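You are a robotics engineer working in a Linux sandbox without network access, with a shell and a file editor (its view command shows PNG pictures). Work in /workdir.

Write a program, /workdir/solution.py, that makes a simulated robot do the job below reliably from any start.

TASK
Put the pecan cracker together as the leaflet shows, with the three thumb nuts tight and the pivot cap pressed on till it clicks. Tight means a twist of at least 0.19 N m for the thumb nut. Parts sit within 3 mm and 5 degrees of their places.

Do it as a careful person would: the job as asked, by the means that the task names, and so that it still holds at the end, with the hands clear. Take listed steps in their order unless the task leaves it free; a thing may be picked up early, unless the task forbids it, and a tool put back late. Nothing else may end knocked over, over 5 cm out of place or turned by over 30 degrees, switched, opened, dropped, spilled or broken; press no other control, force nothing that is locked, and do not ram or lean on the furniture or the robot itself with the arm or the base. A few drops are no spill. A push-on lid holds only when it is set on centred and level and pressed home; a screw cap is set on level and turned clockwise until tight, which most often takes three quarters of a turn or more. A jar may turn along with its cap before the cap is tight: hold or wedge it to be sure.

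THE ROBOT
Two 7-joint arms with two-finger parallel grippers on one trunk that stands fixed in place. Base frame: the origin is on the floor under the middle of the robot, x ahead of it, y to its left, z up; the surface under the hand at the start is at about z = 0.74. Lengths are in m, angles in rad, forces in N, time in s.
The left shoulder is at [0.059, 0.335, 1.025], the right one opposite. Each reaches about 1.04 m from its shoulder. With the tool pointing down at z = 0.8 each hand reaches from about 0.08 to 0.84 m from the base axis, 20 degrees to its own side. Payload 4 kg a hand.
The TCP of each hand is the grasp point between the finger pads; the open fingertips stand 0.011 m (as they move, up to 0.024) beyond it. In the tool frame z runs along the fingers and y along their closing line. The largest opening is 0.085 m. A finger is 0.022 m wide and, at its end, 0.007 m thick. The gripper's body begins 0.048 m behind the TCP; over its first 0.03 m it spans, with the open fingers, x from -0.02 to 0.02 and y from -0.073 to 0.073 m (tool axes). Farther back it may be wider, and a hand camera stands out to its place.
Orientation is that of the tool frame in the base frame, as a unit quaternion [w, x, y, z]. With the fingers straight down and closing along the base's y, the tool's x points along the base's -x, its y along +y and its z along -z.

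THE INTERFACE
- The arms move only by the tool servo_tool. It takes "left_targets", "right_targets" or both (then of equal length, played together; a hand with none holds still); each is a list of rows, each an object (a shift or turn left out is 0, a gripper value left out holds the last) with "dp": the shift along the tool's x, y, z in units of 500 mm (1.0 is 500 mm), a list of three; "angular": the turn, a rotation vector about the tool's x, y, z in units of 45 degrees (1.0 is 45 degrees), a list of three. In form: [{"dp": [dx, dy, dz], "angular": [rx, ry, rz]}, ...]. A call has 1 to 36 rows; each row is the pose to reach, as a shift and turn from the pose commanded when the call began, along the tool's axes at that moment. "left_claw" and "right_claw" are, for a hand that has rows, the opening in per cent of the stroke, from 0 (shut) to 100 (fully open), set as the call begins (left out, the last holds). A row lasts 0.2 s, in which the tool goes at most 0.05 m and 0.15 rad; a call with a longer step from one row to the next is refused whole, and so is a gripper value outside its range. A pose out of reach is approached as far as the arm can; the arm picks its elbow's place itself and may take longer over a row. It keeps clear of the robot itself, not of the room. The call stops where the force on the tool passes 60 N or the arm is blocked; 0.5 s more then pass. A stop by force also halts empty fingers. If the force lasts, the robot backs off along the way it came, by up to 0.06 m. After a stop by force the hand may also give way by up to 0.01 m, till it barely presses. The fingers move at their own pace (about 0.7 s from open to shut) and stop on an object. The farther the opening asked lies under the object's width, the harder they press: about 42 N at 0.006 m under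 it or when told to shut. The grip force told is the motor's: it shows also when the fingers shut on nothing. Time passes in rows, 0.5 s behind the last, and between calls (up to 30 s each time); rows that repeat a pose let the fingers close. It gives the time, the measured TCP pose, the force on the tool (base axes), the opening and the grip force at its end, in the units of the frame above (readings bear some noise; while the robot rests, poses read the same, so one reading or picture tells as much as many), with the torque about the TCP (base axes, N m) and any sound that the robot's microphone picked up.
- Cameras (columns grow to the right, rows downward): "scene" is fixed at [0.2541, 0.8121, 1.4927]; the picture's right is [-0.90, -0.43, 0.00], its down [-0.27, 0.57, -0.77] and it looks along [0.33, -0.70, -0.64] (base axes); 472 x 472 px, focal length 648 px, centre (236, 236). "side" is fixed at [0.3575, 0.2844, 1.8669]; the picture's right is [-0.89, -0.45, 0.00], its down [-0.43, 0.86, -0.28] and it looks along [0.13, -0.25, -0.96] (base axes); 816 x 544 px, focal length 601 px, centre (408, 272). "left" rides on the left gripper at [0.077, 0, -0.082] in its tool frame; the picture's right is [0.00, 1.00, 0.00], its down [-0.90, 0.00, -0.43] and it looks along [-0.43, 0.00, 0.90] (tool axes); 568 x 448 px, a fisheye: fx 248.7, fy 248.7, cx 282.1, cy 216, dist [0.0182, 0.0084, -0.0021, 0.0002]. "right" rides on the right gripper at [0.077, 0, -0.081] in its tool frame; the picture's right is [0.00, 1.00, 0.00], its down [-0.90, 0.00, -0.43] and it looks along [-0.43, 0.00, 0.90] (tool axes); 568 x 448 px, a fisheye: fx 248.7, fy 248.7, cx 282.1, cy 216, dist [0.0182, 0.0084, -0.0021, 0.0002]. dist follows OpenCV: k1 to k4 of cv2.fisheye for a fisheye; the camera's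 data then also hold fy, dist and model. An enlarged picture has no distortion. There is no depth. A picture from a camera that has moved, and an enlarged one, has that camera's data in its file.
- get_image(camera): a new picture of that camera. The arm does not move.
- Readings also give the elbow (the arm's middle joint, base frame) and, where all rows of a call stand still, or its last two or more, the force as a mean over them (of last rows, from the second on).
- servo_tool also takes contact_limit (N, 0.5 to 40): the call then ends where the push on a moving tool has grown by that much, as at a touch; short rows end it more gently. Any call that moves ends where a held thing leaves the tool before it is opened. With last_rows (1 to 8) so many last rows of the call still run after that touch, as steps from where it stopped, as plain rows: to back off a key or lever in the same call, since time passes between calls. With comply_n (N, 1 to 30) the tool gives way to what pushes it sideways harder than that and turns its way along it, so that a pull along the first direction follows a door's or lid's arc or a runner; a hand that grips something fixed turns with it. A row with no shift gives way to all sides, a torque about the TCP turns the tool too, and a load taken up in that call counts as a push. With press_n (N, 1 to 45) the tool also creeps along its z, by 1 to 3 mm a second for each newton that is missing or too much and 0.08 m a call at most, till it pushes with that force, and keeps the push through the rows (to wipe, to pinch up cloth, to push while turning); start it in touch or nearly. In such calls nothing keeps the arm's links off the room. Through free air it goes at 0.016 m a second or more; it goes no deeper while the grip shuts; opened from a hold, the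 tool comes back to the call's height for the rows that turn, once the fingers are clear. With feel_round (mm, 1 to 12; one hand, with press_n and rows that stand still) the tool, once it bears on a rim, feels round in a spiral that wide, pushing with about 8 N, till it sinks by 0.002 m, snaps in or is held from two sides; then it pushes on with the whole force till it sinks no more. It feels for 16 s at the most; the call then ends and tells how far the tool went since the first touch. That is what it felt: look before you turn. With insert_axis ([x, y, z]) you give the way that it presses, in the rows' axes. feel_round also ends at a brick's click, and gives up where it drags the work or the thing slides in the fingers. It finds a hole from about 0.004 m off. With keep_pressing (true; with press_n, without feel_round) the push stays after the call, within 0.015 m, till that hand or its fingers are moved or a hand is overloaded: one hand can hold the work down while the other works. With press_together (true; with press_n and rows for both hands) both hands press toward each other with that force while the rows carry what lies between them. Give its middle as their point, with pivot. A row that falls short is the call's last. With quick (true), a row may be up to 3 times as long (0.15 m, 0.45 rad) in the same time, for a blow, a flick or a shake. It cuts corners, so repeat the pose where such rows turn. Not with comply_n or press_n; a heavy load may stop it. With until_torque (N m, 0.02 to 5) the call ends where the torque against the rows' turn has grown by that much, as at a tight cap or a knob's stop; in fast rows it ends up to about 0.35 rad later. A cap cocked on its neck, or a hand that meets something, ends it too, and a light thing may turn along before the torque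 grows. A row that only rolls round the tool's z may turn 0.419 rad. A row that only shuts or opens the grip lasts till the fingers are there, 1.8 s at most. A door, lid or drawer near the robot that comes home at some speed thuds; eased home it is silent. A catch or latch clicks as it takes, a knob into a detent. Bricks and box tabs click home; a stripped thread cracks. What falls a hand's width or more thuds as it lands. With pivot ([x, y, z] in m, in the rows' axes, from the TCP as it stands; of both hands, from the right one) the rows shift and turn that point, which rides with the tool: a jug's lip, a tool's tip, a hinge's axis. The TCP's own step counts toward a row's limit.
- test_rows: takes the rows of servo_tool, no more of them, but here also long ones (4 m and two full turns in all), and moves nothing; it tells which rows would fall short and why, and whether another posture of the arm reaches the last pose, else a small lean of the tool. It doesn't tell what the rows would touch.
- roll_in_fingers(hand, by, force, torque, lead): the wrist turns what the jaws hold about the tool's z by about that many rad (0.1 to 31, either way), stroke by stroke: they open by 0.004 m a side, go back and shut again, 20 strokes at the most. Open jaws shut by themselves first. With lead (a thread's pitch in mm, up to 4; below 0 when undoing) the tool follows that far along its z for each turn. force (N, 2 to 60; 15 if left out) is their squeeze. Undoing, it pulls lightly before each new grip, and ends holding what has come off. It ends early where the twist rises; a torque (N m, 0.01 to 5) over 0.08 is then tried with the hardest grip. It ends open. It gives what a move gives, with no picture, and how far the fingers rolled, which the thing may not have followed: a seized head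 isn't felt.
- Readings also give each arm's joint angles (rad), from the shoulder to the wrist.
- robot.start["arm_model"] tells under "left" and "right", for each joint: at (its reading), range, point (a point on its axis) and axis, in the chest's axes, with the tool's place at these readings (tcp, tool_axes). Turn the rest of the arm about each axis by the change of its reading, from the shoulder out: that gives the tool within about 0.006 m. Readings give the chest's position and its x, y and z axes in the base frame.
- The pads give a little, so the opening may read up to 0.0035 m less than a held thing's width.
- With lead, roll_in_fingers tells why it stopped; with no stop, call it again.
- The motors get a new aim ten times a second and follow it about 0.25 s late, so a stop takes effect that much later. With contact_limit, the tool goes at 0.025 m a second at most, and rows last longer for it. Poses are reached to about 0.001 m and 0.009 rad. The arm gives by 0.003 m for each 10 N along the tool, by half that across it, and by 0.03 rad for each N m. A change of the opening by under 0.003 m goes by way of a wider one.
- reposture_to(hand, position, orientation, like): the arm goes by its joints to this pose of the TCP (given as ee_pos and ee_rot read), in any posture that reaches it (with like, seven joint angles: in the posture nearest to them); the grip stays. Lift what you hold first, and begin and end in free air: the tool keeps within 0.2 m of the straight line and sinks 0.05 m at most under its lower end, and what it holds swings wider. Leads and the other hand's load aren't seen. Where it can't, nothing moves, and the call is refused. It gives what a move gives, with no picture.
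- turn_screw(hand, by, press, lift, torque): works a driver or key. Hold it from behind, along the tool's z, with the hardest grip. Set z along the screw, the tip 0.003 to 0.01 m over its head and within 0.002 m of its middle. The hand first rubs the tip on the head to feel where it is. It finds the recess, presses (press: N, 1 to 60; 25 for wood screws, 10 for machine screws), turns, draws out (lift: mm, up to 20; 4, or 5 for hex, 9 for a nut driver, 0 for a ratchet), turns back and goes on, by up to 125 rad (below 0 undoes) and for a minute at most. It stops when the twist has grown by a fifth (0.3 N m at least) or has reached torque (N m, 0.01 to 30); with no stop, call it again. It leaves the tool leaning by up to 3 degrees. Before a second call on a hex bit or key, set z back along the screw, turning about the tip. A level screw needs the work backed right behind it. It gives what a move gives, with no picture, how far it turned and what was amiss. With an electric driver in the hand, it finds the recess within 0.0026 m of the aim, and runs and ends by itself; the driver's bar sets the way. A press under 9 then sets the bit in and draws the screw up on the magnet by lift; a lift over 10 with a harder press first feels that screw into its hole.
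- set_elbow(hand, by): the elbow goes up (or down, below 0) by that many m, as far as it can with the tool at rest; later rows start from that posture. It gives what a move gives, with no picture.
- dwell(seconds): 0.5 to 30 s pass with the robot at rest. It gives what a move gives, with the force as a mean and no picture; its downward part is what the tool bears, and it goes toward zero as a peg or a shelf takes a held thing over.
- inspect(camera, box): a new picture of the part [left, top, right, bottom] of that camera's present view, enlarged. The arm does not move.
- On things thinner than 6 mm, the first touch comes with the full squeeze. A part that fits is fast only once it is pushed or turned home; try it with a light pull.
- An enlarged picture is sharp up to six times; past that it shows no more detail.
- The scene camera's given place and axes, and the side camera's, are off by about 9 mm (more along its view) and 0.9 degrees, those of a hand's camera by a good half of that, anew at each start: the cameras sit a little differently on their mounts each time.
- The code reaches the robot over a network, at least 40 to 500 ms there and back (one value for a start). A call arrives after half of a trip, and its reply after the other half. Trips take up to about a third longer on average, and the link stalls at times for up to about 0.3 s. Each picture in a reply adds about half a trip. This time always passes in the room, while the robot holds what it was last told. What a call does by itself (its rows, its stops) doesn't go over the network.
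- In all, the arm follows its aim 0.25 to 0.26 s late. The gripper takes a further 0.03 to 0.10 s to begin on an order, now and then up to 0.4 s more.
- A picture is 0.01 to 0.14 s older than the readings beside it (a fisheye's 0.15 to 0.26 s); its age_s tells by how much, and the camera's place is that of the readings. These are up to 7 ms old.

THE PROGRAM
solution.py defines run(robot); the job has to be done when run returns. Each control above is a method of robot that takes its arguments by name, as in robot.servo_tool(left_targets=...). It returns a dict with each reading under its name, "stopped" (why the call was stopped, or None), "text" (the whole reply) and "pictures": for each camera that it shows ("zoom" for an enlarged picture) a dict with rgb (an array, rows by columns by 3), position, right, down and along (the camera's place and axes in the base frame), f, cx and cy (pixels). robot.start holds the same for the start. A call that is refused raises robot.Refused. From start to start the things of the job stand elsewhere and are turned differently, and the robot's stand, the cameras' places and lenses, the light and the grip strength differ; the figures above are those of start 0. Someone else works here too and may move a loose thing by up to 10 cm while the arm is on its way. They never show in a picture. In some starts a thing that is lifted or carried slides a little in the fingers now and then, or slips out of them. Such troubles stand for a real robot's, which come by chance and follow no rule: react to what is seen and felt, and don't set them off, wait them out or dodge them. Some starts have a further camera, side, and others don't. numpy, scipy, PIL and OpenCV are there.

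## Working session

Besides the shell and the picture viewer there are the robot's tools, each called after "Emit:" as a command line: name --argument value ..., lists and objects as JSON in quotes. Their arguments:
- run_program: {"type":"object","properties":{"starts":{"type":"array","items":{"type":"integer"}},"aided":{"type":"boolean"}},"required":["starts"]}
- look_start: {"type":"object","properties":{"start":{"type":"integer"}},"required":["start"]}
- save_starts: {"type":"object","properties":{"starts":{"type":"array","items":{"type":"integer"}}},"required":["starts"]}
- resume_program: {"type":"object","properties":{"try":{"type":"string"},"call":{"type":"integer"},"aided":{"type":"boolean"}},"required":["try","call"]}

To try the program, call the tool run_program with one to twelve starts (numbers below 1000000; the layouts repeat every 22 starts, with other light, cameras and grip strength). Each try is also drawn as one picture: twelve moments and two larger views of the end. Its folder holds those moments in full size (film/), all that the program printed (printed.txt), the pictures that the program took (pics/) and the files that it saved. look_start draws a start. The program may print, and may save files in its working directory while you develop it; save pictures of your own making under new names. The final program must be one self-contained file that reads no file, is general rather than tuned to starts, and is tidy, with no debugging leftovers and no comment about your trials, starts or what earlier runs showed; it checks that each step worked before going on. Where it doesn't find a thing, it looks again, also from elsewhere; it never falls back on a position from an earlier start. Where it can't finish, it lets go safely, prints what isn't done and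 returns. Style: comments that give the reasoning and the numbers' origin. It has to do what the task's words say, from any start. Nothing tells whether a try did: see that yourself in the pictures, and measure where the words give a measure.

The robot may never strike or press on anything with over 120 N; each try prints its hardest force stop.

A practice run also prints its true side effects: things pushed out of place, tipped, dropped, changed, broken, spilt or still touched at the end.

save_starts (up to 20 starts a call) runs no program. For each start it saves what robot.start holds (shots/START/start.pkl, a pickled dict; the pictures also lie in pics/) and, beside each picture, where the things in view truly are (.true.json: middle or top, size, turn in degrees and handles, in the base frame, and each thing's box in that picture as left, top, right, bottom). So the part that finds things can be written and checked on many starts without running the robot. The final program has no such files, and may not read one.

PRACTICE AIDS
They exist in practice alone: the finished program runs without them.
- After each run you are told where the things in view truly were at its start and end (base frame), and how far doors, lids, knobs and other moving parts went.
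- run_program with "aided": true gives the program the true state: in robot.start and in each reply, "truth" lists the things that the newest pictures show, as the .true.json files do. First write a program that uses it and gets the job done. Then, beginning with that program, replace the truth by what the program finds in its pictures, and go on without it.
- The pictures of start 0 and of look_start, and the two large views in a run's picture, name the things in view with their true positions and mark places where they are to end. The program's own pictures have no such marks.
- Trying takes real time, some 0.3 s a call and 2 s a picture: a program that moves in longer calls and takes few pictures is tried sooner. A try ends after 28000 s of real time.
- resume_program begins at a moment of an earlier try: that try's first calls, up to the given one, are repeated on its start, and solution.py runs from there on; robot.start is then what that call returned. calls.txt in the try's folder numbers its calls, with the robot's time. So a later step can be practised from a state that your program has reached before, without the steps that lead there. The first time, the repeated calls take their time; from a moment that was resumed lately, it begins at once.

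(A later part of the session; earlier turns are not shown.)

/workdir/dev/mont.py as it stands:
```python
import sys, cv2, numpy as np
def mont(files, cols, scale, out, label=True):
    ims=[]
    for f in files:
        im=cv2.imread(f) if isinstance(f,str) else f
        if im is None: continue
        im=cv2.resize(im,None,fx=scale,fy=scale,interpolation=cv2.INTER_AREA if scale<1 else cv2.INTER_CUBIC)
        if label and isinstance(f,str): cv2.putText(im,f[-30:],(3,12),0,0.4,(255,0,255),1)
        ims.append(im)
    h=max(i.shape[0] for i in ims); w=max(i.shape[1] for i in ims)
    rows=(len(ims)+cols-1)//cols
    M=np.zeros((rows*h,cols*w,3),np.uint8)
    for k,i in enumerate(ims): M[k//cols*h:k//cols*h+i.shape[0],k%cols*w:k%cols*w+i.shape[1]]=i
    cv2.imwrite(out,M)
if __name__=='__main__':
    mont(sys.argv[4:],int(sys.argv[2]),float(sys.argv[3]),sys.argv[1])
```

View /workdir/out/m1.png

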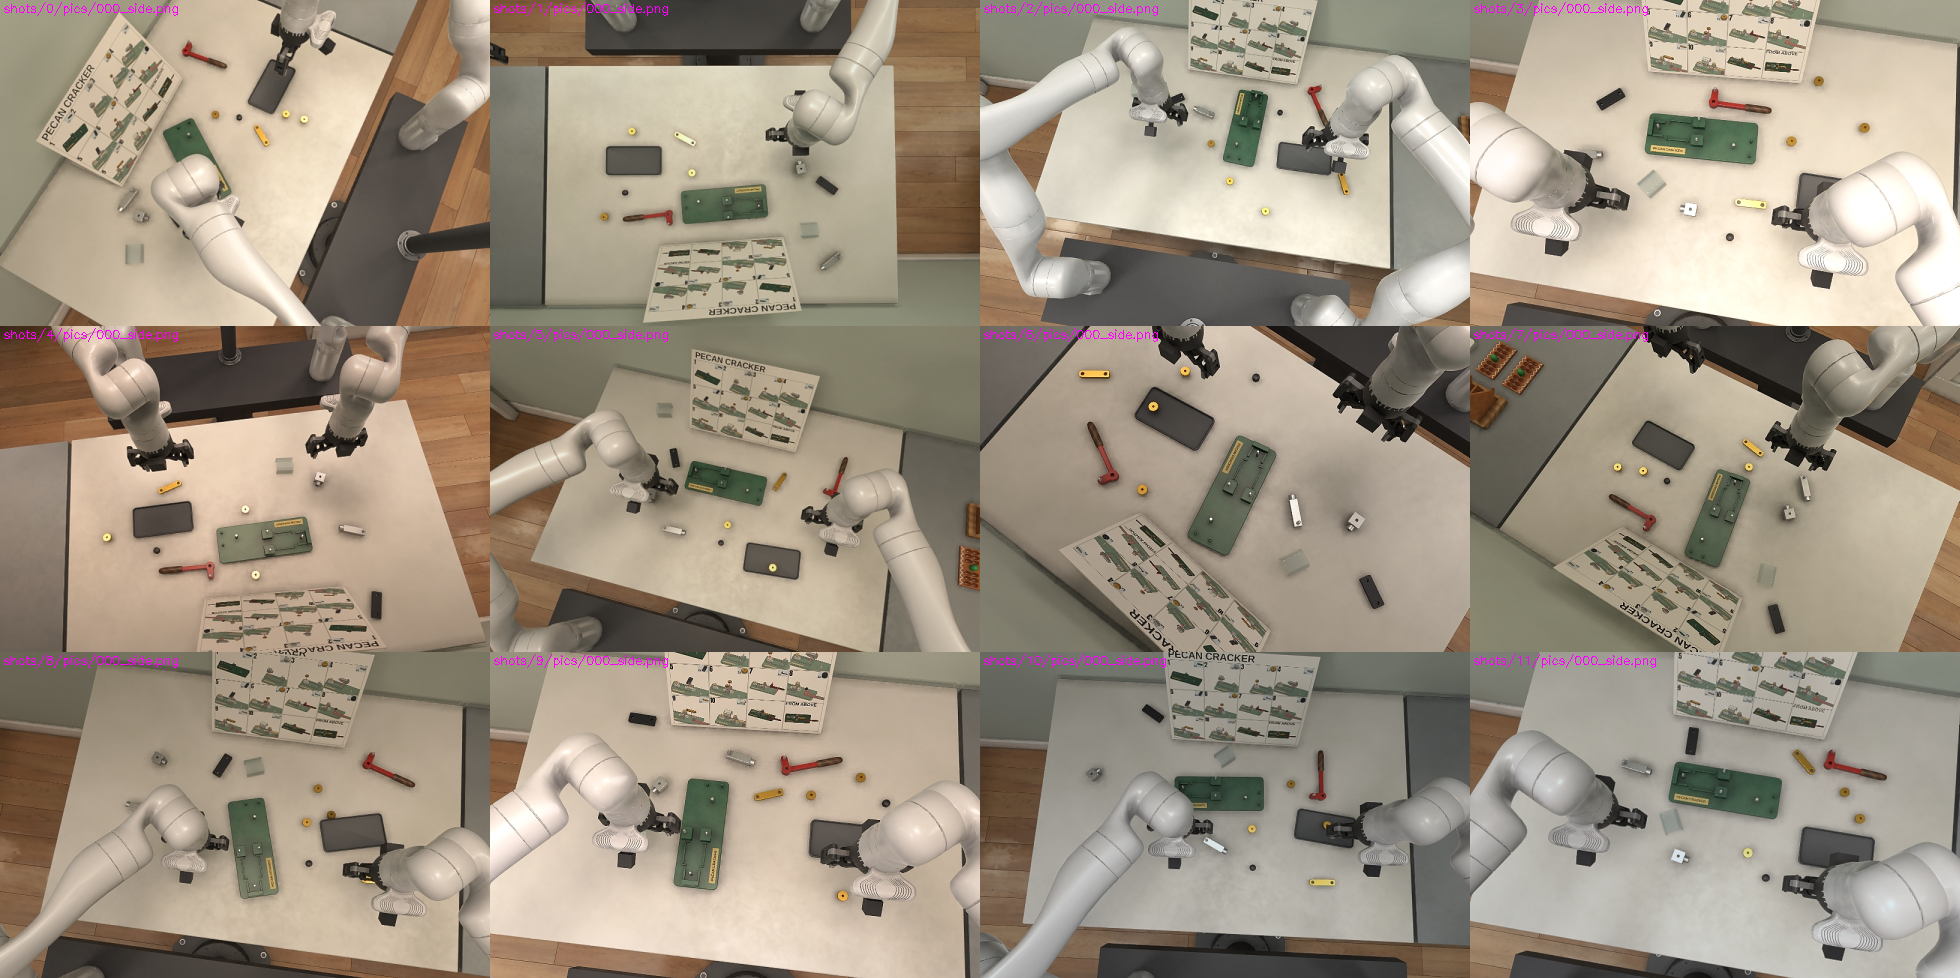

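View /workdir/out/m2.png

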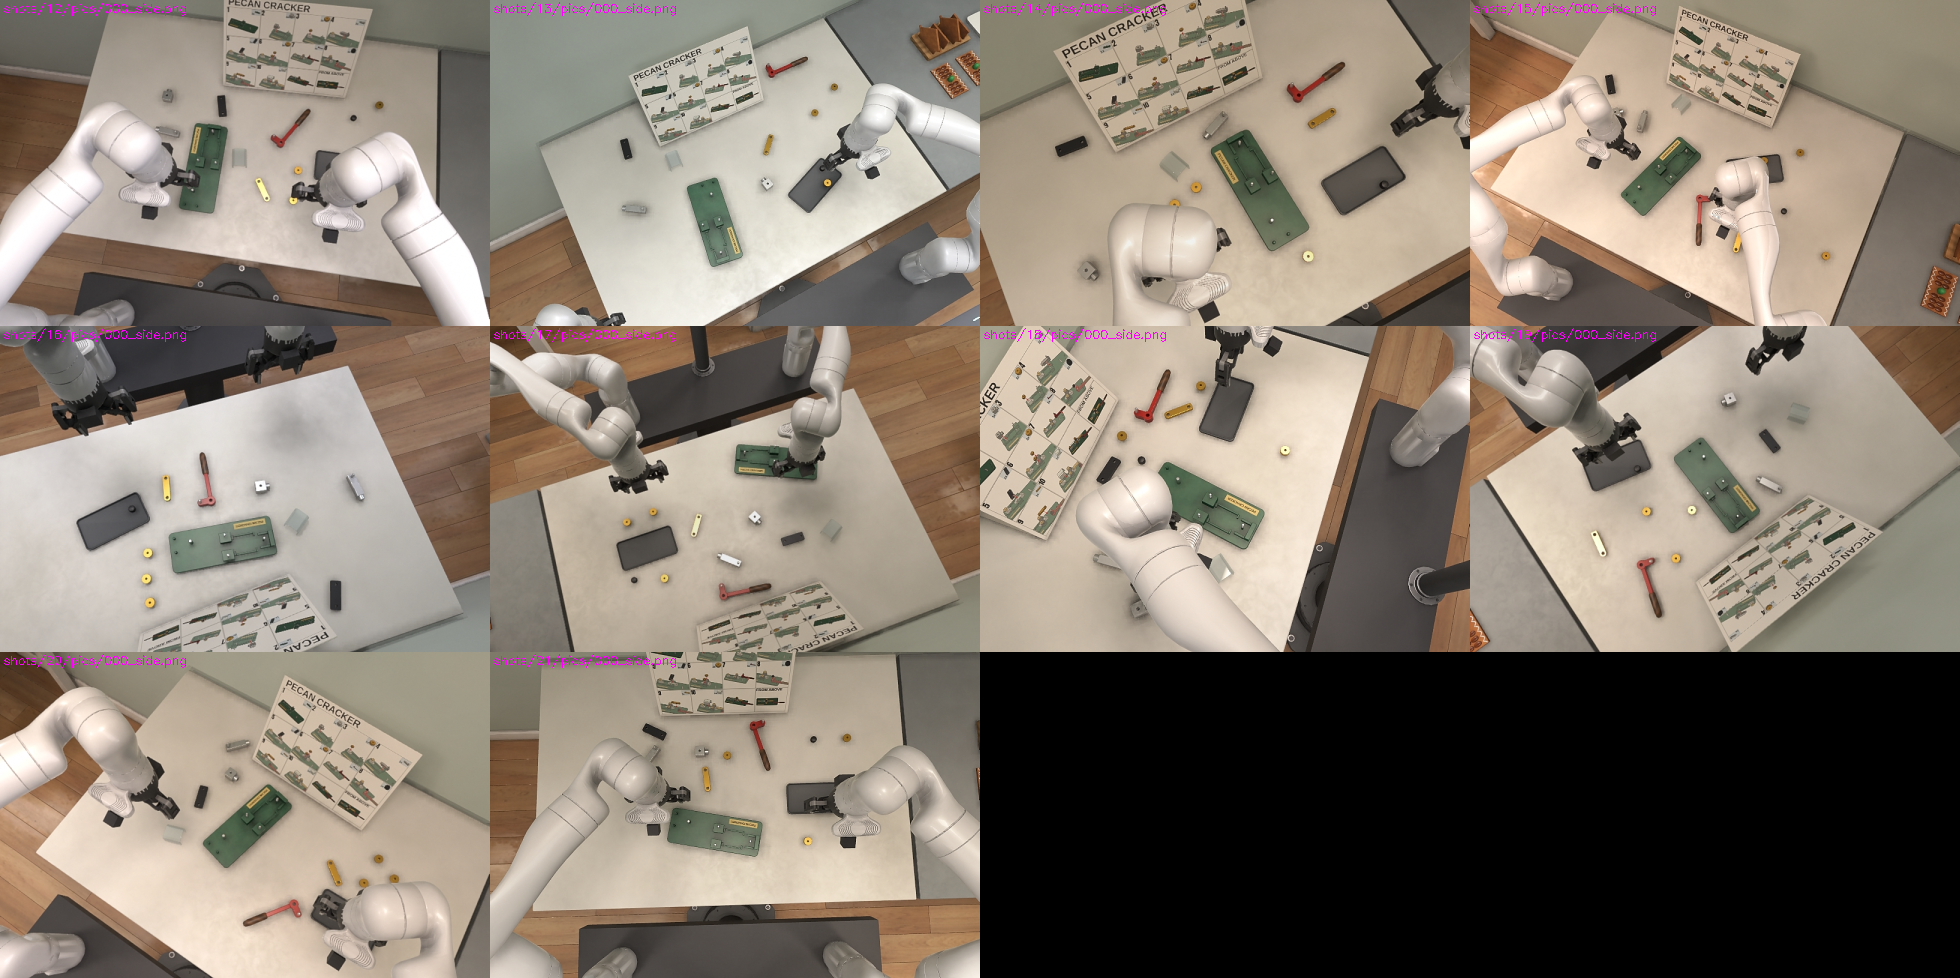

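```bash
cd /workdir; python3 - <<'E'
import json,glob,pickle
short={'anvil block':'anv','connecting bar':'bar','cracker bed':'BED','cracker lever':'lev','keeper plate':'kee','parts tray':'tray','pivot cap':'cap','ram':'ram','shell guard':'gua','thumb nut':'nut'}
for s in range(22):
    d=pickle.load(open(f'shots/{s}/start.pkl','rb'))
    th={}
    for f in glob.glob(f'shots/{s}/pics/*.true.json'):
        for t in json.load(open(f))['things']:
            th[(t['name'],tuple(t['centre']))]=t
    print(s,list(d['pictures']),d['left_ee_pos'],d['left_ee_rot'],d['right_ee_pos'],d['right_ee_rot'],d['chest position'][2], d['pictures']['left']['rgb'].shape,d['pictures']['left']['f'])
    print('    ',' '.join(f"{short.get(t['name'],t['name'])}({t['centre'][0]:.2f},{t['centre'][1]:.2f},{t['yaw']:.0f}{',z%.3f'%t['foot_top_z'][0] if t['foot_top_z'][0]!=0.74 else ''}{',T%d'%t['tilt'] if t['tilt'] else ''})" for k,t in sorted(th.items())))
E
cat > solution.py <<'E'
import numpy as np, cv2
from scipy.spatial.transform import Rotation as Rot
def q2R(q): return Rot.from_quat([q[1],q[2],q[3],q[0]]).as_matrix()
def R2q(R):
    q=Rot.from_matrix(R).as_quat(); return [q[3],q[0],q[1],q[2]]
DOWN=np.diag([-1.,1,-1])
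def run(robot):
    st=robot.start
    P={h:np.array(st[h+'_ee_pos']) for h in('left','right')}
    Q={h:q2R(st[h+'_ee_rot']) for h in('left','right')}
    def go(h,p,R,**k):
        p=np.array(p,float)
        dp=Q[h].T@(p-P[h]); rv=Rot.from_matrix(Q[h].T@R).as_rotvec()
        n=int(max(1,np.ceil(np.linalg.norm(dp)/0.045),np.ceil(np.linalg.norm(rv)/0.14)))
        rows=[{'dp':list(dp*(i+1)/n/0.5),'angular':list(rv*(i+1)/n/(np.pi/4))} for i in range(n)]
        r=robot.servo_tool(**{h+'_targets':rows},**k)
        P[h]=p;Q[h]=R
        print(r['text'], list(r['pictures']))
        return r
    def save(n,p): cv2.imwrite(n+'.png',p['rgb'][:,:,::-1])
    go('right',[0.45,-0.4,1.05],DOWN)
    go('left',[0.72,0.03,1.0],Rot.from_euler('y',-20,degrees=True).as_matrix()@DOWN)
    r=robot.get_image(camera='left'); save('leaf',r['pictures']['left'])
    r=robot.inspect(camera='left',box=[142,60,422,280]); print(r['text'],{k:(v if k!='rgb' else v.shape) for k,v in r['pictures']['zoom'].items()})
    save('leafz',r['pictures']['zoom'])
    r=robot.inspect(camera='scene',box=[0,20,200,290]); print(r['text'],{k:(v if k!='rgb' else v.shape) for k,v in r['pictures']['zoom'].items()})
    save('leafs',r['pictures']['zoom'])
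E
```

```text
0 ['scene', 'right', 'left', 'side'] [0.5002, 0.212, 0.9967] [0.0, 0.0, 1.0, 0.0] [0.4927, -0.2297, 1.0466] [0.001, 0.0, 1.0, 0.0] 1.0249 (448, 568, 3) 248.7
     anv(0.71,0.29,-170) bar(0.50,-0.11,-34) BED(0.65,0.06,-35) lev(0.81,-0.29,-176) kee(0.63,0.24,-116) tray(0.55,-0.29,-90) cap(0.60,-0.14,15) ram(0.78,0.27,-97) gua(0.67,0.40,-59) nut(0.40,-0.22,168) nut(0.46,-0.21,15) nut(0.67,-0.11,39)
1 ['scene', 'right', 'left', 'side'] [0.5043, 0.2027, 1.045] [0.0, 0.0, 1.0, 0.0] [0.307, -0.5757, 1.0651] [0.0, 0.0, 1.0, 0.0] 1.0249 (448, 568, 3) 248.7
     anv(0.57,0.28,-167) bar(0.48,-0.12,-118) BED(0.70,0.02,-85) lev(0.75,-0.24,-83) kee(0.64,0.37,144) cap(0.66,-0.32,56) ram(0.89,0.38,128) gua(0.79,0.30,94) nut(0.45,-0.29,175) nut(0.59,-0.09,-50) nut(0.74,-0.39,137)
2 ['scene', 'right', 'left', 'side'] [0.5174, 0.1658, 0.9827] [0.0, 0.0, 1.0, 0.0] [0.4633, -0.2843, 1.0621] [0.0, 0.0, 1.0, 0.0] 1.0249 (448, 568, 3) 248.7
     anv(0.82,0.39,-150) bar(0.48,-0.43,18) BED(0.64,-0.07,176) lev(0.76,-0.34,-154) kee(0.71,0.21,34) tray(0.55,-0.29,-90) cap(0.71,-0.19,-46) ram(0.67,0.09,-107) gua(0.72,0.34,96) nut(0.34,-0.17,22) nut(0.43,-0.04,-87) nut(0.56,0.04,-120)
3 ['scene', 'right', 'left', 'side'] [0.4095, 0.2092, 1.0862] [0.0, 0.0, 1.0, 0.0] [0.4269, -0.1709, 1.0719] [0.001, 0.0, 1.0, 0.001] 1.0248 (448, 568, 3) 248.7
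     anv(0.46,0.07,89) bar(0.50,-0.08,93) BED(0.65,0.07,-87) lev(0.77,-0.01,-89) kee(0.72,0.33,-137) tray(0.55,-0.29,-90) cap(0.41,-0.04,-63) ram(0.55,0.36,103) gua(0.51,0.17,142) nut(0.68,-0.16,-45) nut(0.74,-0.35,72) nut(0.86,-0.21,-10)
4 ['scene', 'right', 'left', 'side'] [0.4996, 0.2128, 0.9962] [0.0, -0.001, 1.0, 0.0] [0.5, -0.213, 1.0499] [0.001, 0.0, 1.0, 0.0] 1.0249 (448, 568, 3) 248.7
     anv(0.49,0.23,-27) bar(0.44,-0.26,107) BED(0.66,0.02,-90) lev(0.73,-0.23,-92) kee(0.90,0.32,74) tray(0.55,-0.29,-90) cap(0.65,-0.32,-78) ram(0.67,0.30,70) gua(0.42,0.12,84) nut(0.56,-0.03,49) nut(0.59,-0.47,-5) nut(0.76,-0.02,-41)
5 ['scene', 'right', 'left', 'side'] [0.5113, 0.1841, 1.0155] [0.0, -0.001, 1.0, 0.0] [0.5306, -0.2936, 1.0039] [0.0, 0.0, 1.0, 0.0] 1.0247 (448, 568, 3) 248.7
     anv(0.54,0.27,-173) bar(0.71,-0.17,-21) BED(0.66,0.03,-89) lev(0.78,-0.36,-9) kee(0.71,0.24,-62) tray(0.42,-0.20,-85) cap(0.44,-0.01,142) ram(0.44,0.16,91) gua(0.89,0.33,103) nut(0.40,-0.20,-133,z0.744) nut(0.51,-0.02,-16) nut(0.54,-0.38,-130)
6 ['scene', 'right', 'left', 'side'] [0.437, 0.143, 1.0709] [0.0, 0.0, 1.0, 0.0] [0.4971, -0.22, 0.9824] [0.001, 0.0, 1.0, 0.0] 1.0248 (448, 568, 3) 248.7
     anv(0.52,0.28,-2) bar(0.58,-0.48,-55) BED(0.63,-0.00,10) lev(0.74,-0.34,-118) kee(0.63,0.40,149) tray(0.56,-0.24,-84) cap(0.34,-0.14,71) ram(0.57,0.14,44) gua(0.68,0.21,151) nut(0.44,-0.29,-41) nut(0.56,-0.30,-29,z0.744) nut(0.75,-0.19,-88)
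7 ['scene', 'right', 'left', 'side'] [0.5082, 0.1924, 1.0496] [0.0, 0.0, 1.0, 0.0] [0.4288, -0.1658, 1.0603] [0.0, 0.0, 1.0, 0.0] 1.0246 (448, 568, 3) 248.7
     anv(0.55,0.26,-139) bar(0.41,0.07,-101) BED(0.67,0.08,9) lev(0.79,-0.16,-90) kee(0.84,0.37,134) tray(0.55,-0.19,-90) cap(0.65,-0.12,147) ram(0.46,0.28,-142) gua(0.75,0.29,15) nut(0.48,0.09,-16) nut(0.66,-0.20,-97) nut(0.69,-0.28,33)
8 ['scene', 'right', 'left', 'side'] [0.4564, 0.0551, 0.9871] [0.0, 0.0, 1.0, 0.0] [0.4286, -0.3341, 1.058] [0.001, 0.0, 1.0, 0.0] 1.0248 (448, 568, 3) 248.7
     anv(0.73,0.24,-109) bar(0.45,-0.44,94) BED(0.49,-0.07,16) lev(0.79,-0.47,-109) kee(0.73,0.05,66) tray(0.58,-0.37,-76) cap(0.47,-0.24,-44) ram(0.57,0.28,-104) gua(0.74,-0.05,110) nut(0.59,-0.23,-132) nut(0.62,-0.30,83,z0.737,T20) nut(0.70,-0.25,-61)
9 ['scene', 'right', 'left', 'side'] [0.4731, 0.2673, 1.0052] [0.0, -0.001, 1.0, 0.0] [0.438, -0.1403, 1.0516] [0.0, 0.0, 1.0, 0.0] 1.0247 (448, 568, 3) 248.7
     anv(0.64,0.32,141) bar(0.66,0.02,109) BED(0.53,0.18,0) lev(0.76,-0.08,-72) kee(0.84,0.40,176) tray(0.55,-0.19,-90) cap(0.67,-0.29,-30) ram(0.75,0.11,77) gua(0.49,0.35,102) nut(0.41,-0.18,153) nut(0.67,-0.09,138) nut(0.73,-0.22,73)
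10 ['scene', 'right', 'left', 'side'] [0.503, 0.2058, 0.9997] [0.001, 0.0, 1.0, 0.0] [0.5068, -0.1965, 1.0271] [0.0, 0.0, 1.0, 0.0] 1.0246 (448, 568, 3) 248.7
     anv(0.70,0.54,-44) bar(0.39,-0.21,92) BED(0.66,0.13,-88) lev(0.73,-0.19,1) kee(0.92,0.37,146) tray(0.56,-0.22,-97) cap(0.42,0.01,-88) ram(0.49,0.13,63) gua(0.78,0.12,-52) nut(0.55,0.02,4) nut(0.57,-0.22,-174,z0.744) nut(0.70,-0.10,-12)
11 ['scene', 'right', 'left', 'side'] [0.4957, 0.2229, 1.0261] [0.0, 0.0, 1.0, 0.0] [0.4257, -0.1737, 1.0889] [0.0, 0.0, 1.0, 0.0] 1.0249 (448, 568, 3) 248.7
     anv(0.47,0.10,-100) bar(0.77,-0.18,-132) BED(0.66,0.02,-90) lev(0.79,-0.32,-94) kee(0.78,0.13,92) tray(0.55,-0.29,-90) cap(0.45,-0.12,83) ram(0.68,0.26,82) gua(0.55,0.14,27) nut(0.51,-0.06,-19) nut(0.64,-0.34,-175) nut(0.71,-0.29,62)
12 ['scene', 'right', 'left', 'side'] [0.4233, 0.1794, 1.0795] [0.0, 0.0, 1.0, 0.0] [0.4295, -0.1638, 1.0846] [0.0, 0.0, 1.0, 0.0] 1.0248 (448, 568, 3) 248.7
     anv(0.77,0.32,-1) bar(0.49,-0.04,-147) BED(0.54,0.16,180) lev(0.72,-0.10,-32) kee(0.76,0.14,104) tray(0.60,-0.29,-90) cap(0.78,-0.31,-24) ram(0.64,0.30,-96) gua(0.58,0.05,-172) nut(0.47,-0.14,-39) nut(0.57,-0.14,-20) nut(0.84,-0.39,135)
13 ['scene', 'right', 'left', 'side'] [0.3155, 0.5666, 1.0749] [0.0, 0.0, 1.0, 0.0] [0.4142, -0.1993, 1.0798] [0.0, 0.0, 1.0, 0.0] 1.0248 (448, 568, 3) 248.7
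     anv(0.53,-0.04,9) bar(0.66,-0.12,135) BED(0.50,0.18,-9) lev(0.92,-0.35,-91) kee(0.88,0.34,-100) tray(0.45,-0.19,-70) cap(0.49,-0.24,-26,z0.744) ram(0.66,0.40,-124) gua(0.76,0.20,-5) nut(0.44,-0.23,30,z0.744) nut(0.69,-0.33,-141) nut(0.75,-0.46,-74)
14 ['scene', 'right', 'left', 'side'] [0.4623, 0.286, 1.0539] [0.001, -0.001, 1.0, 0.0] [0.5016, -0.2098, 1.0194] [0.001, 0.0, 1.0, 0.0] 1.0249 (448, 568, 3) 248.7
     anv(0.56,0.51,-158) bar(0.65,-0.15,-85) BED(0.56,0.07,-177) lev(0.76,-0.20,-80) kee(0.87,0.44,176) tray(0.47,-0.16,-87) cap(0.44,-0.20,83,z0.744) ram(0.76,0.10,-67) gua(0.70,0.23,23) nut(0.37,0.05,-46) nut(0.62,0.27,3) nut(0.64,0.21,4)
15 ['scene', 'right', 'left', 'side'] [0.4671, 0.278, 1.0342] [0.0, 0.0, 1.0, 0.0] [0.4506, -0.0929, 1.049] [0.001, 0.0, 1.0, 0.001] 1.025 (448, 568, 3) 248.7
     anv(0.65,0.46,-39) bar(0.43,-0.12,-171) BED(0.52,0.20,164) lev(0.44,0.01,-155) kee(0.74,0.54,-51) tray(0.67,-0.07,-57) cap(0.59,-0.22,16) ram(0.66,0.36,-166) gua(0.78,0.27,-14) nut(0.51,-0.40,14) nut(0.72,-0.09,-164,z0.744) nut(0.80,-0.19,-64)
16 ['scene', 'right', 'left', 'side'] [0.4435, 0.1207, 1.0558] [0.0, 0.0, 1.0, -0.001] [0.4731, -0.2672, 1.0763] [0.001, 0.0, 1.0, 0.0] 1.0248 (448, 568, 3) 248.7
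     anv(0.60,0.05,82) bar(0.52,-0.22,-9) BED(0.73,-0.10,-96) lev(0.53,-0.11,175) kee(0.95,0.15,69) tray(0.57,-0.39,-79) cap(0.56,-0.33,43,z0.744) ram(0.68,0.31,-176) gua(0.73,0.11,-53) nut(0.69,-0.31,28) nut(0.76,-0.33,-31) nut(0.82,-0.33,178)
17 ['scene', 'right', 'left', 'side'] [0.5323, 0.1094, 1.0014] [0.0, -0.001, 1.0, 0.0] [0.4498, -0.3051, 1.0466] [0.0, 0.0, 1.0, 0.0] 1.0247 (448, 568, 3) 248.7
     anv(0.58,-0.02,25) bar(0.53,-0.21,-33) BED(0.41,0.12,66) lev(0.78,-0.13,83) kee(0.68,0.08,178) tray(0.55,-0.39,-90) cap(0.64,-0.46,145) ram(0.68,-0.15,49) gua(0.70,0.20,-60) nut(0.44,-0.34,135) nut(0.45,-0.43,72) nut(0.67,-0.36,53)
18 ['scene', 'right', 'left', 'side'] [0.5119, 0.1822, 0.9971] [0.0, 0.0, 1.0, 0.0] [0.5304, -0.2578, 0.9859] [0.0, 0.0, 1.0, 0.0] 1.0249 (448, 568, 3) 248.7
     anv(0.56,0.28,-134) bar(0.67,-0.23,44) BED(0.51,-0.01,-8) lev(0.75,-0.26,-88) kee(0.77,-0.01,172) tray(0.55,-0.29,-90) cap(0.71,-0.07,35) ram(0.67,0.20,-176) gua(0.42,0.13,-36) nut(0.36,-0.22,64) nut(0.64,-0.33,-171) nut(0.78,-0.11,-14)
19 ['scene', 'right', 'left', 'side'] [0.5211, 0.1538, 1.0225] [0.0, 0.0, 1.0, 0.0] [0.4771, -0.2601, 1.0049] [0.0, 0.0, 1.0, 0.0] 1.0249 (448, 568, 3) 248.7
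     anv(0.46,0.09,-104) bar(0.59,-0.47,-10) BED(0.65,-0.10,-178) lev(0.79,-0.41,-15) kee(0.64,0.12,90) tray(0.43,-0.30,-103) cap(0.47,-0.26,148,z0.744) ram(0.74,0.03,26) gua(0.62,0.24,35) nut(0.59,-0.31,35) nut(0.67,-0.20,139) nut(0.76,-0.32,-45)
20 ['scene', 'right', 'left', 'side'] [0.4838, 0.2476, 1.0736] [0.0, 0.0, 1.0, 0.0] [0.4923, -0.2305, 1.0223] [0.0, 0.0, 1.0, 0.0] 1.0247 (448, 568, 3) 248.7
     anv(0.76,0.23,-95) bar(0.65,-0.20,51) BED(0.64,0.10,166) lev(0.44,-0.11,143) kee(0.64,0.28,109) tray(0.55,-0.29,-90) cap(0.59,-0.41,128) ram(0.86,0.28,139) gua(0.49,0.27,-73) nut(0.67,-0.28,105) nut(0.73,-0.35,8) nut(0.76,-0.29,-153)
21 ['scene', 'right', 'left', 'side'] [0.5205, 0.1551, 0.9828] [0.0, 0.0, 1.0, 0.0] [0.4812, -0.2525, 1.0308] [0.0, 0.0, 1.0, 0.0] 1.0247 (448, 568, 3) 248.7
     anv(0.71,0.07,-89) bar(0.62,0.06,-174) BED(0.45,0.04,79) lev(0.73,-0.13,-164) kee(0.78,0.23,-27) tray(0.55,-0.29,-90) cap(0.74,-0.29,109) ram(0.70,0.24,-37) gua(0.58,0.29,-120) nut(0.41,-0.25,-97) nut(0.70,-0.01,-21) nut(0.74,-0.40,119)
```

Emit:
run_program --starts '[0]' --aided true

```text
start 0: the program ran to its end; ended at 4 s after 5 calls; force stops 0; side effects: none; picture: runs/003_start0/film.png
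truly, at the start (base frame, m): cracker bed middle [0.65, 0.063, 0.769], turned -35.0 degrees; anvil block middle [0.714, 0.293, 0.753], turned -170.0 degrees; ram middle [0.78, 0.267, 0.76], turned -97.0 degrees; keeper plate middle [0.628, 0.243, 0.745], turned -116.0 degrees; cracker lever middle [0.806, -0.291, 0.76], turned -176.0 degrees; connecting bar middle [0.503, -0.113, 0.745], turned -34.0 degrees; shell guard middle [0.674, 0.396, 0.76], turned -59.0 degrees; thumb nut middle [0.672, -0.108, 0.747], turned 39.0 degrees; thumb nut middle [0.401, -0.224, 0.747], turned 168.0 degrees; thumb nut middle [0.463, -0.214, 0.747], turned 15.0 degrees; pivot cap middle [0.597, -0.136, 0.748], turned 15.0 degrees; parts tray middle [0.55, -0.29, 0.745], turned -90.0 degrees
truly, at the end (base frame, m): cracker bed middle [0.65, 0.063, 0.769], turned -35.0 degrees; anvil block middle [0.714, 0.293, 0.753], turned -170.0 degrees; ram middle [0.78, 0.267, 0.76], turned -97.0 degrees; keeper plate middle [0.628, 0.243, 0.745], turned -116.0 degrees; cracker lever middle [0.806, -0.291, 0.76], turned -176.0 degrees; connecting bar middle [0.503, -0.113, 0.745], turned -34.0 degrees; shell guard middle [0.674, 0.396, 0.76], turned -59.0 degrees; thumb nut middle [0.672, -0.108, 0.747], turned 39.0 degrees; thumb nut middle [0.401, -0.224, 0.747], turned 168.0 degrees; thumb nut middle [0.463, -0.214, 0.747], turned 15.0 degrees; pivot cap middle [0.597, -0.136, 0.748], turned 15.0 degrees; leaflet middle [0.924, 0.035, 0.873], turned -88.0 degrees; parts tray middle [0.55, -0.29, 0.745], turned -90.0 degrees
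t: 1.4
left_ee_pos: [0.5004, 0.2117, 0.9966]
left_ee_rot: [0.0, -0.001, 1.0, 0.0]
left_force: [0.9, 0.5, -0.9]
left_ft_torque: [0.01, 0.0, -0.01]
left_opening: 0.0852
left_grip_force: 0.0
left_joint angles: [-0.168, 0.473, -0.654, 1.511, 0.295, 1.258, 2.615]
left_elbow: [0.245, 0.3677, 1.4028]
right_ee_pos: [0.4493, -0.4006, 1.0515]
right_ee_rot: [0.003, -0.001, 1.0, 0.002]
right_force: [1.0, 0.6, 0.6]
right_ft_torque: [0.01, 0.02, 0.02]
right_opening: 0.0852
right_grip_force: 0.0
right_joint angles: [-1.025, 0.49, -1.295, 1.571, 0.473, 1.436, 2.841]
right_elbow: [0.1526, -0.4994, 1.3993]
right joints allow a turn about the tool's z of: [6.283, -0.873]
chest position: [0.0001, -0.0001, 1.0249]
chest axes: [[1.0, 0.0, 0.0], [0.0, 1.0, 0.0], [0.0, 0.0, 1.0]] []
t: 3.5
left_ee_pos: [0.7197, 0.0288, 0.9995]
left_ee_rot: [0.17, -0.001, 0.985, -0.001]
left_force: [0.0, -0.2, -0.8]
left_ft_torque: [0.01, -0.02, -0.02]
left_opening: 0.0852
left_grip_force: 0.1
left_joint angles: [0.337, 0.901, -0.496, 0.731, 0.597, 1.302, 2.45]
left_elbow: [0.3697, 0.2262, 1.2885]
right_ee_pos: [0.4495, -0.4002, 1.0511]
right_ee_rot: [0.001, 0.0, 1.0, 0.0]
right_force: [0.2, -0.2, -0.2]
right_ft_torque: [0.01, 0.01, 0.02]
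right_opening: 0.0852
right_grip_force: 0.1
right_joint angles: [-1.018, 0.492, -1.29, 1.569, 0.475, 1.44, 2.836]
right_elbow: [0.1536, -0.4978, 1.398]
left joints allow a turn about the tool's z of: [0.698, -5.934]
chest position: [0.0001, -0.0001, 1.0249]
chest axes: [[1.0, -0.0001, 0.0], [0.0001, 1.0, 0.0], [0.0, 0.0, 1.0]] []
1.56 times; it has an f, cx and cy of its own {'position': array([0.6213, 0.0289, 1.0503]), 'right': array([-4.e-04,  1.e+00, -3.e-04]), 'down': array([7.049e-01, 4.000e-04, 7.093e-01]), 'along': array([ 0.7093,  0.    , -0.7049]), 'f': 389.1, 'cx': 284.0, 'cy': 385.0, 'age_s': 0.206, 'rgb': (568, 568, 3)}
1.75 times; it has an f, cx and cy of its own {'position': array([0.2541, 0.8121, 1.4927]), 'right': array([-0.9032, -0.4293,  0.    ]), 'down': array([-0.2726,  0.5735, -0.7725]), 'along': array([ 0.3317, -0.6977, -0.635 ]), 'f': 1133.5, 'cx': 412.6, 'cy': 377.6, 'age_s': 0.024, 'rgb': (472, 472, 3)}
```

```bash
cd /workdir; find runs | head -50; cat runs/003_start0/calls.txt
```

```text
runs
runs/003_start0
runs/003_start0/film
runs/003_start0/film/01_0s.png
runs/003_start0/film/07_4s.png
runs/003_start0/film/03_0s.png
runs/003_start0/film/11_4s.png
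runs/003_start0/film/09_4s.png
runs/003_start0/film/02_0s.png
runs/003_start0/film/08_4s.png
runs/003_start0/film/00_0s.png
runs/003_start0/film/10_4s.png
runs/003_start0/film/04_0s.png
runs/003_start0/film/05_0s.png
runs/003_start0/film/06_4s.png
runs/003_start0/calls.txt
runs/003_start0/leaf.png
runs/003_start0/solution.py
runs/003_start0/leafs.png
runs/003_start0/leafz.png
runs/003_start0/printed.txt
runs/003_start0/pics
runs/003_start0/pics/004_zoom.png
runs/003_start0/pics/000_scene.png
runs/003_start0/pics/005_zoom.png
runs/003_start0/pics/000_left.json
runs/003_start0/pics/000_left.png
runs/003_start0/pics/003_left.json
runs/003_start0/pics/000_scene.json
runs/003_start0/pics/000_right.png
runs/003_start0/pics/004_zoom.json
runs/003_start0/pics/000_side.json
runs/003_start0/pics/003_left.png
runs/003_start0/pics/005_zoom.json
runs/003_start0/pics/000_right.json
runs/003_start0/pics/000_side.png
runs/003_start0/film.png
1 1.4 s servo_tool
2 3.5 s servo_tool
3 3.5 s get_image
4 3.6 s inspect
5 3.8 s inspect
```

View /workdir/runs/003_start0/film.png

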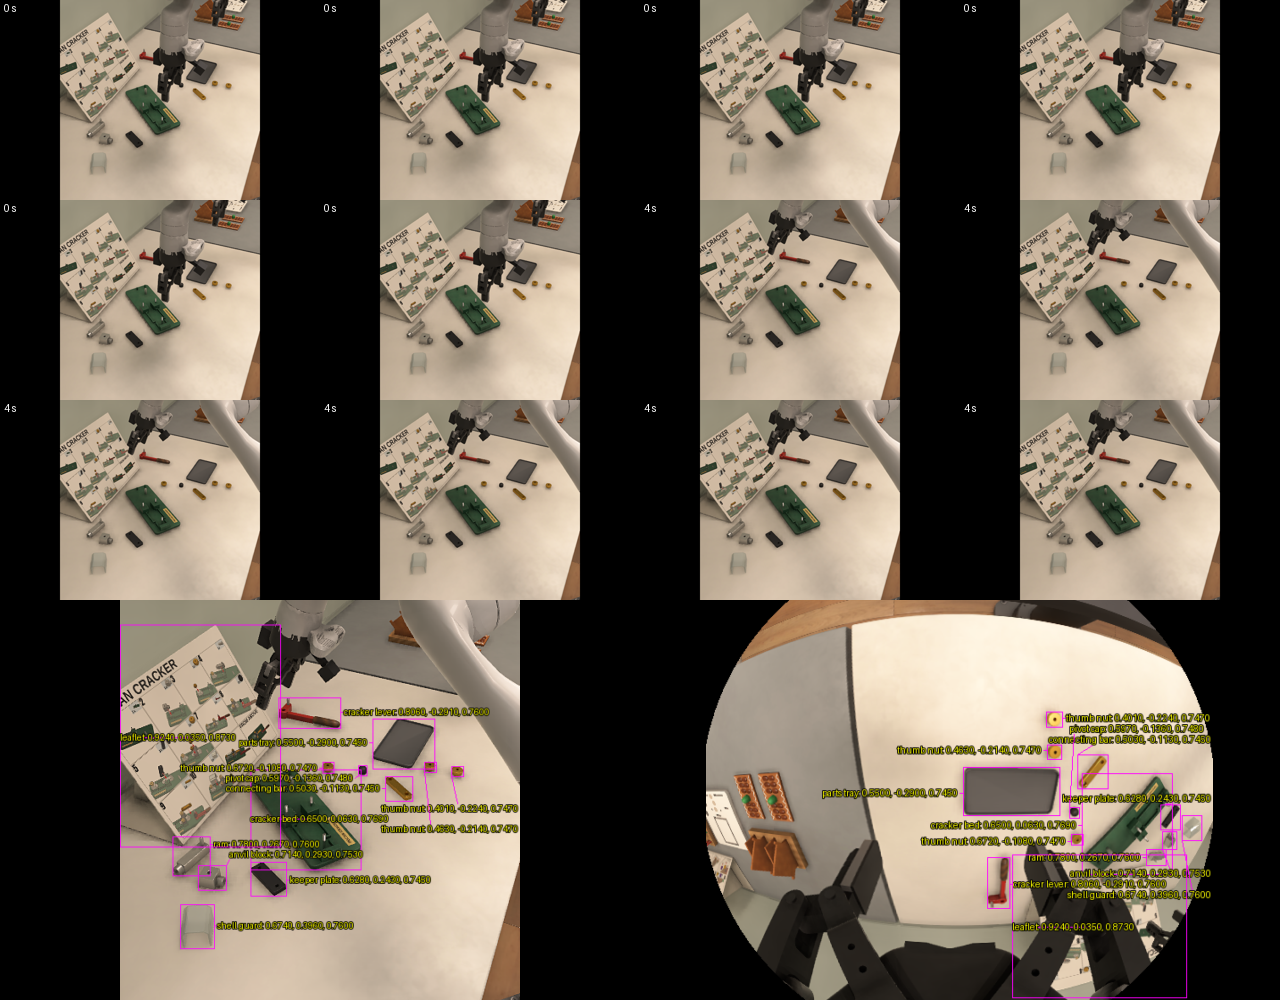

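View /workdir/runs/003_start0/leaf.png

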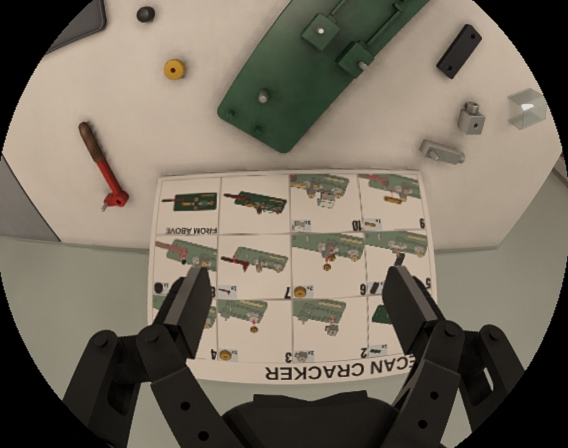

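View /workdir/runs/003_start0/leafz.png

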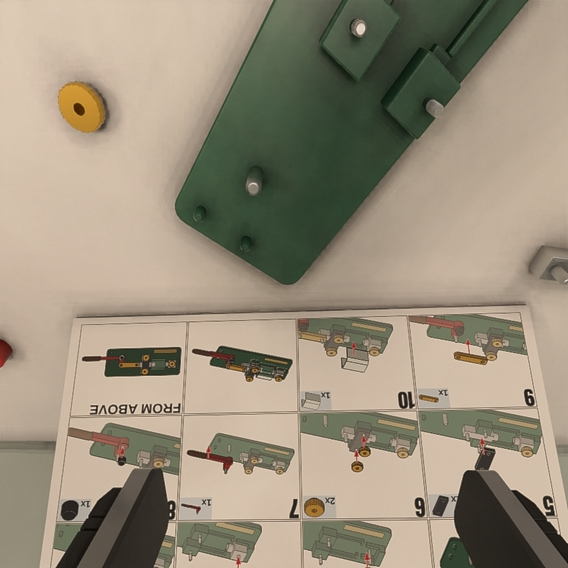

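```bash
cd /workdir; cat > dev/base0.py <<'E'
import numpy as np, cv2, pickle
from scipy.spatial.transform import Rotation as Rot
def q2R(q): return Rot.from_quat([q[1],q[2],q[3],q[0]]).as_matrix()
def R2q(R):
    q=Rot.from_matrix(R).as_quat(); return [q[3],q[0],q[1],q[2]]
DOWN=np.diag([-1.,1,-1])
def Rz(a): return Rot.from_euler('z',a,degrees=True).as_matrix()
def Ry(a): return Rot.from_euler('y',a,degrees=True).as_matrix()
def Rx(a): return Rot.from_euler('x',a,degrees=True).as_matrix()
def proj(pic,X):
    X=np.atleast_2d(X)-pic['position']
    x,y,z=X@pic['right'],X@pic['down'],X@pic['along']
    if pic.get('model')=='fisheye':
        r=np.hypot(x,y)+1e-12; th=np.arctan2(r,z); k=pic['dist']
        td=th*(1+k[0]*th**2+k[1]*th**4+k[2]*th**6+k[3]*th**8)
        return np.c_[pic['cx']+pic['f']*td*x/r,pic['cy']+pic['fy']*td*y/r]
    return np.c_[pic['cx']+pic['f']*x/z,pic['cy']+pic['f']*y/z]
class B:
    def __init__(s,robot):
        s.r=robot; st=robot.start
        s.P={h:np.array(st[h+'_ee_pos']) for h in('left','right')}
        s.Q={h:q2R(st[h+'_ee_rot']) for h in('left','right')}
        s.last=st; s.n=0
    def go(s,h,p,R=None,step=0.045,hold=0,claw=None,**k):
        p=np.array(p,float); R=s.Q[h] if R is None else R
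        dp=s.Q[h].T@(p-s.P[h]); rv=Rot.from_matrix(s.Q[h].T@R).as_rotvec()
        n=int(max(1,np.ceil(np.linalg.norm(dp)/step),np.ceil(np.linalg.norm(rv)/0.14)))
        rows=[{'dp':list(dp*(i+1)/n/0.5),'angular':list(rv*(i+1)/n/(np.pi/4))} for i in range(n)]
        rows+=[rows[-1]]*hold
        if claw is not None: k[h+'_claw']=claw
        r=s.r.servo_tool(**{h+'_targets':rows},**k)
        s.P[h]=p;s.Q[h]=R; s.last=r
        if r['stopped'] or 'press_n' in k: s.P[h]=np.array(r[h+'_ee_pos']); s.Q[h]=q2R(r[h+'_ee_rot'])
        s.show(h,r)
        return r
    def show(s,h,r):
        print('t',r['t'],h,r[h+'_ee_pos'],r[h+'_ee_rot'],'F',r[h+'_force'],'T',r[h+'_ft_torque'],'op',r[h+'_opening'],r[h+'_grip_force'],'stop',r['stopped'])
        for l in r['text'].split('\n'):
            if not l.startswith(('t:','left_','right_','chest')): print('      |',l)
    def pic(s,cam,name,box=None):
        r=s.r.get_image(camera=cam) if box is None else s.r.inspect(camera=cam,box=[int(round(b)) for b in box])
        p=list(r['pictures'].values())[0]
        p=dict(p); p['truth']=r.get('truth'); p['cam']=cam; p['box']=box
        if cam in('left','right'): p['tcp']=s.last[cam+'_ee_pos']; p['rot']=s.last[cam+'_ee_rot']
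        pickle.dump(p,open(name+'.pkl','wb'))
        return p
E
cat dev/base0.py > solution.py; cat >> solution.py <<'E'
def run(robot):
    b=B(robot)
    b.go('right',[0.45,-0.4,1.05],DOWN)
    b.go('left',[0.70,0.035,1.06],Ry(-50)@DOWN)
    b.go('left',[0.79,0.035,1.04],Ry(-50)@DOWN,hold=3)
    p=b.pic('left','leaf')
    print(p['truth'])
    # leaflet plane
    c=np.array([0.924,0.035,0.873]); 
    for i,(u,v) in enumerate([(u,v) for v in (0.075,-0.02,-0.11) for u in (0.145,0.048,-0.048,-0.145)]):
        X=c+np.array([0.5*v-u*0.035,u,0.86*v])
        uv=proj(p,X)[0]
        b.pic('left','p%02d'%i,[uv[0]-58,uv[1]-58,uv[0]+58,uv[1]+58])
E
```

```text
(no output)
```

Emit:
run_program --starts '[0]' --aided true

```text
start 0: the program crashed; ended at 7 s after 13 calls; force stops 0; side effects: none; picture: runs/004_start0/film.png
truly, at the start (base frame, m): cracker bed middle [0.65, 0.063, 0.769], turned -35.0 degrees; anvil block middle [0.714, 0.293, 0.753], turned -170.0 degrees; ram middle [0.78, 0.267, 0.76], turned -97.0 degrees; keeper plate middle [0.628, 0.243, 0.745], turned -116.0 degrees; cracker lever middle [0.806, -0.291, 0.76], turned -176.0 degrees; connecting bar middle [0.503, -0.113, 0.745], turned -34.0 degrees; shell guard middle [0.674, 0.396, 0.76], turned -59.0 degrees; thumb nut middle [0.672, -0.108, 0.747], turned 39.0 degrees; thumb nut middle [0.401, -0.224, 0.747], turned 168.0 degrees; thumb nut middle [0.463, -0.214, 0.747], turned 15.0 degrees; pivot cap middle [0.597, -0.136, 0.748], turned 15.0 degrees; parts tray middle [0.55, -0.29, 0.745], turned -90.0 degrees
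truly, at the end (base frame, m): cracker bed middle [0.65, 0.063, 0.769], turned -35.0 degrees; anvil block middle [0.714, 0.293, 0.753], turned -170.0 degrees; ram middle [0.78, 0.267, 0.76], turned -97.0 degrees; keeper plate middle [0.628, 0.243, 0.745], turned -116.0 degrees; cracker lever middle [0.806, -0.291, 0.76], turned -176.0 degrees; connecting bar middle [0.503, -0.113, 0.745], turned -34.0 degrees; shell guard middle [0.674, 0.396, 0.76], turned -59.0 degrees; thumb nut middle [0.672, -0.108, 0.747], turned 39.0 degrees; thumb nut middle [0.401, -0.224, 0.747], turned 168.0 degrees; thumb nut middle [0.463, -0.214, 0.747], turned 15.0 degrees; pivot cap middle [0.597, -0.136, 0.748], turned 15.0 degrees; leaflet middle [0.924, 0.035, 0.873], turned -88.0 degrees; parts tray middle [0.55, -0.29, 0.745], turned -90.0 degrees
 -170.0, 'tilt': 0, 'foot_top_z': [0.74, 0.766]}, {'name': 'ram', 'centre': [0.78, 0.267, 0.76], 'size': [0.08, 0.02, 0.04], 'yaw': -97.0, 'tilt': 0, 'foot_top_z': [0.74, 0.78]}, {'name': 'keeper plate', 'centre': [0.628, 0.243, 0.745], 'size': [0.028, 0.076, 0.01], 'yaw': -116.0, 'tilt': 0, 'foot_top_z': [0.74, 0.75]}, {'name': 'cracker lever', 'centre': [0.806, -0.291, 0.76], 'size': [0.169, 0.052, 0.04], 'yaw': -176.0, 'tilt': 0, 'foot_top_z': [0.74, 0.78]}, {'name': 'connecting bar', 'centre': [0.503, -0.113, 0.745], 'size': [0.08, 0.019, 0.01], 'yaw': -34.0, 'tilt': 0, 'foot_top_z': [0.74, 0.75]}, {'name': 'shell guard', 'centre': [0.674, 0.396, 0.76], 'size': [0.055, 0.046, 0.04], 'yaw': -59.0, 'tilt': 0, 'foot_top_z': [0.74, 0.78]}, {'name': 'thumb nut', 'centre': [0.672, -0.108, 0.747], 'size': [0.026, 0.026, 0.015], 'yaw': 39.0, 'tilt': 0, 'foot_top_z': [0.74, 0.755]}, {'name': 'thumb nut', 'centre': [0.401, -0.224, 0.747], 'size':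 [0.026, 0.026, 0.015], 'yaw': 168.0, 'tilt': 0, 'foot_top_z': [0.74, 0.755]}, {'name': 'thumb nut', 'centre': [0.463, -0.214, 0.747], 'size': [0.026, 0.026, 0.015], 'yaw': 15.0, 'tilt': 0, 'foot_top_z': [0.74, 0.755]}, {'name': 'pivot cap', 'centre': [0.597, -0.136, 0.748], 'size': [0.02, 0.02, 0.016], 'yaw': 15.0, 'tilt': 0, 'foot_top_z': [0.74, 0.756]}, {'name': 'leaflet', 'centre': [0.924, 0.035, 0.873], 'size': [0.42, 0.193, 0.265], 'yaw': -88.0, 'tilt': 0, 'foot_top_z': [0.74, 1.005]}, {'name': 'parts tray', 'centre': [0.55, -0.29, 0.745], 'size': [0.19, 0.1, 0.01], 'yaw': -90.0, 'tilt': 0, 'foot_top_z': [0.74, 0.75]}]
Traceback (most recent call last):
  File "solution.py", line 59, in run
    b.pic('left','p%02d'%i,[uv[0]-58,uv[1]-58,uv[0]+58,uv[1]+58])
    ~~~~~^^^^^^^^^^^^^^^^^^^^^^^^^^^^^^^^^^^^^^^^^^^^^^^^^^^^^^^^
  File "solution.py", line 41, in pic
    r=s.r.get_image(camera=cam) if box is None else s.r.inspect(camera=cam,box=[int(round(b)) for b in box])
                                                    ~~~~~~~~~~~^^^^^^^^^^^^^^^^^^^^^^^^^^^^^^^^^^^^^^^^^^^^^
Refused: -5 is not a number from 0 to 448
```

```bash
cd /workdir; ls runs/004_start0/pics; python3 - <<'E'
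import cv2,glob,sys
sys.path.insert(0,'dev')
from mont import mont
fs=sorted(glob.glob('runs/004_start0/pics/*zoom.png'))
ims=[cv2.rotate(cv2.imread(f),cv2.ROTATE_180) for f in fs]
mont(ims[:6],3,1,'out/m1.png'); mont(ims[6:]+[cv2.rotate(cv2.imread('runs/004_start0/pics/004_left.png'),cv2.ROTATE_180)],3,1,'out/m2.png')
E
```

```text
000_left.json
000_left.png
000_right.json
000_right.png
000_scene.json
000_scene.png
000_side.json
000_side.png
005_left.json
005_left.png
006_zoom.json
006_zoom.png
007_zoom.json
007_zoom.png
008_zoom.json
008_zoom.png
009_zoom.json
009_zoom.png
010_zoom.json
010_zoom.png
011_zoom.json
011_zoom.png
012_zoom.json
012_zoom.png
013_zoom.json
013_zoom.png[ WARN:0@0.278] global loadsave.cpp:275 findDecoder imread_('runs/004_start0/pics/004_left.png'): can't open/read file: check file path/integrity
```

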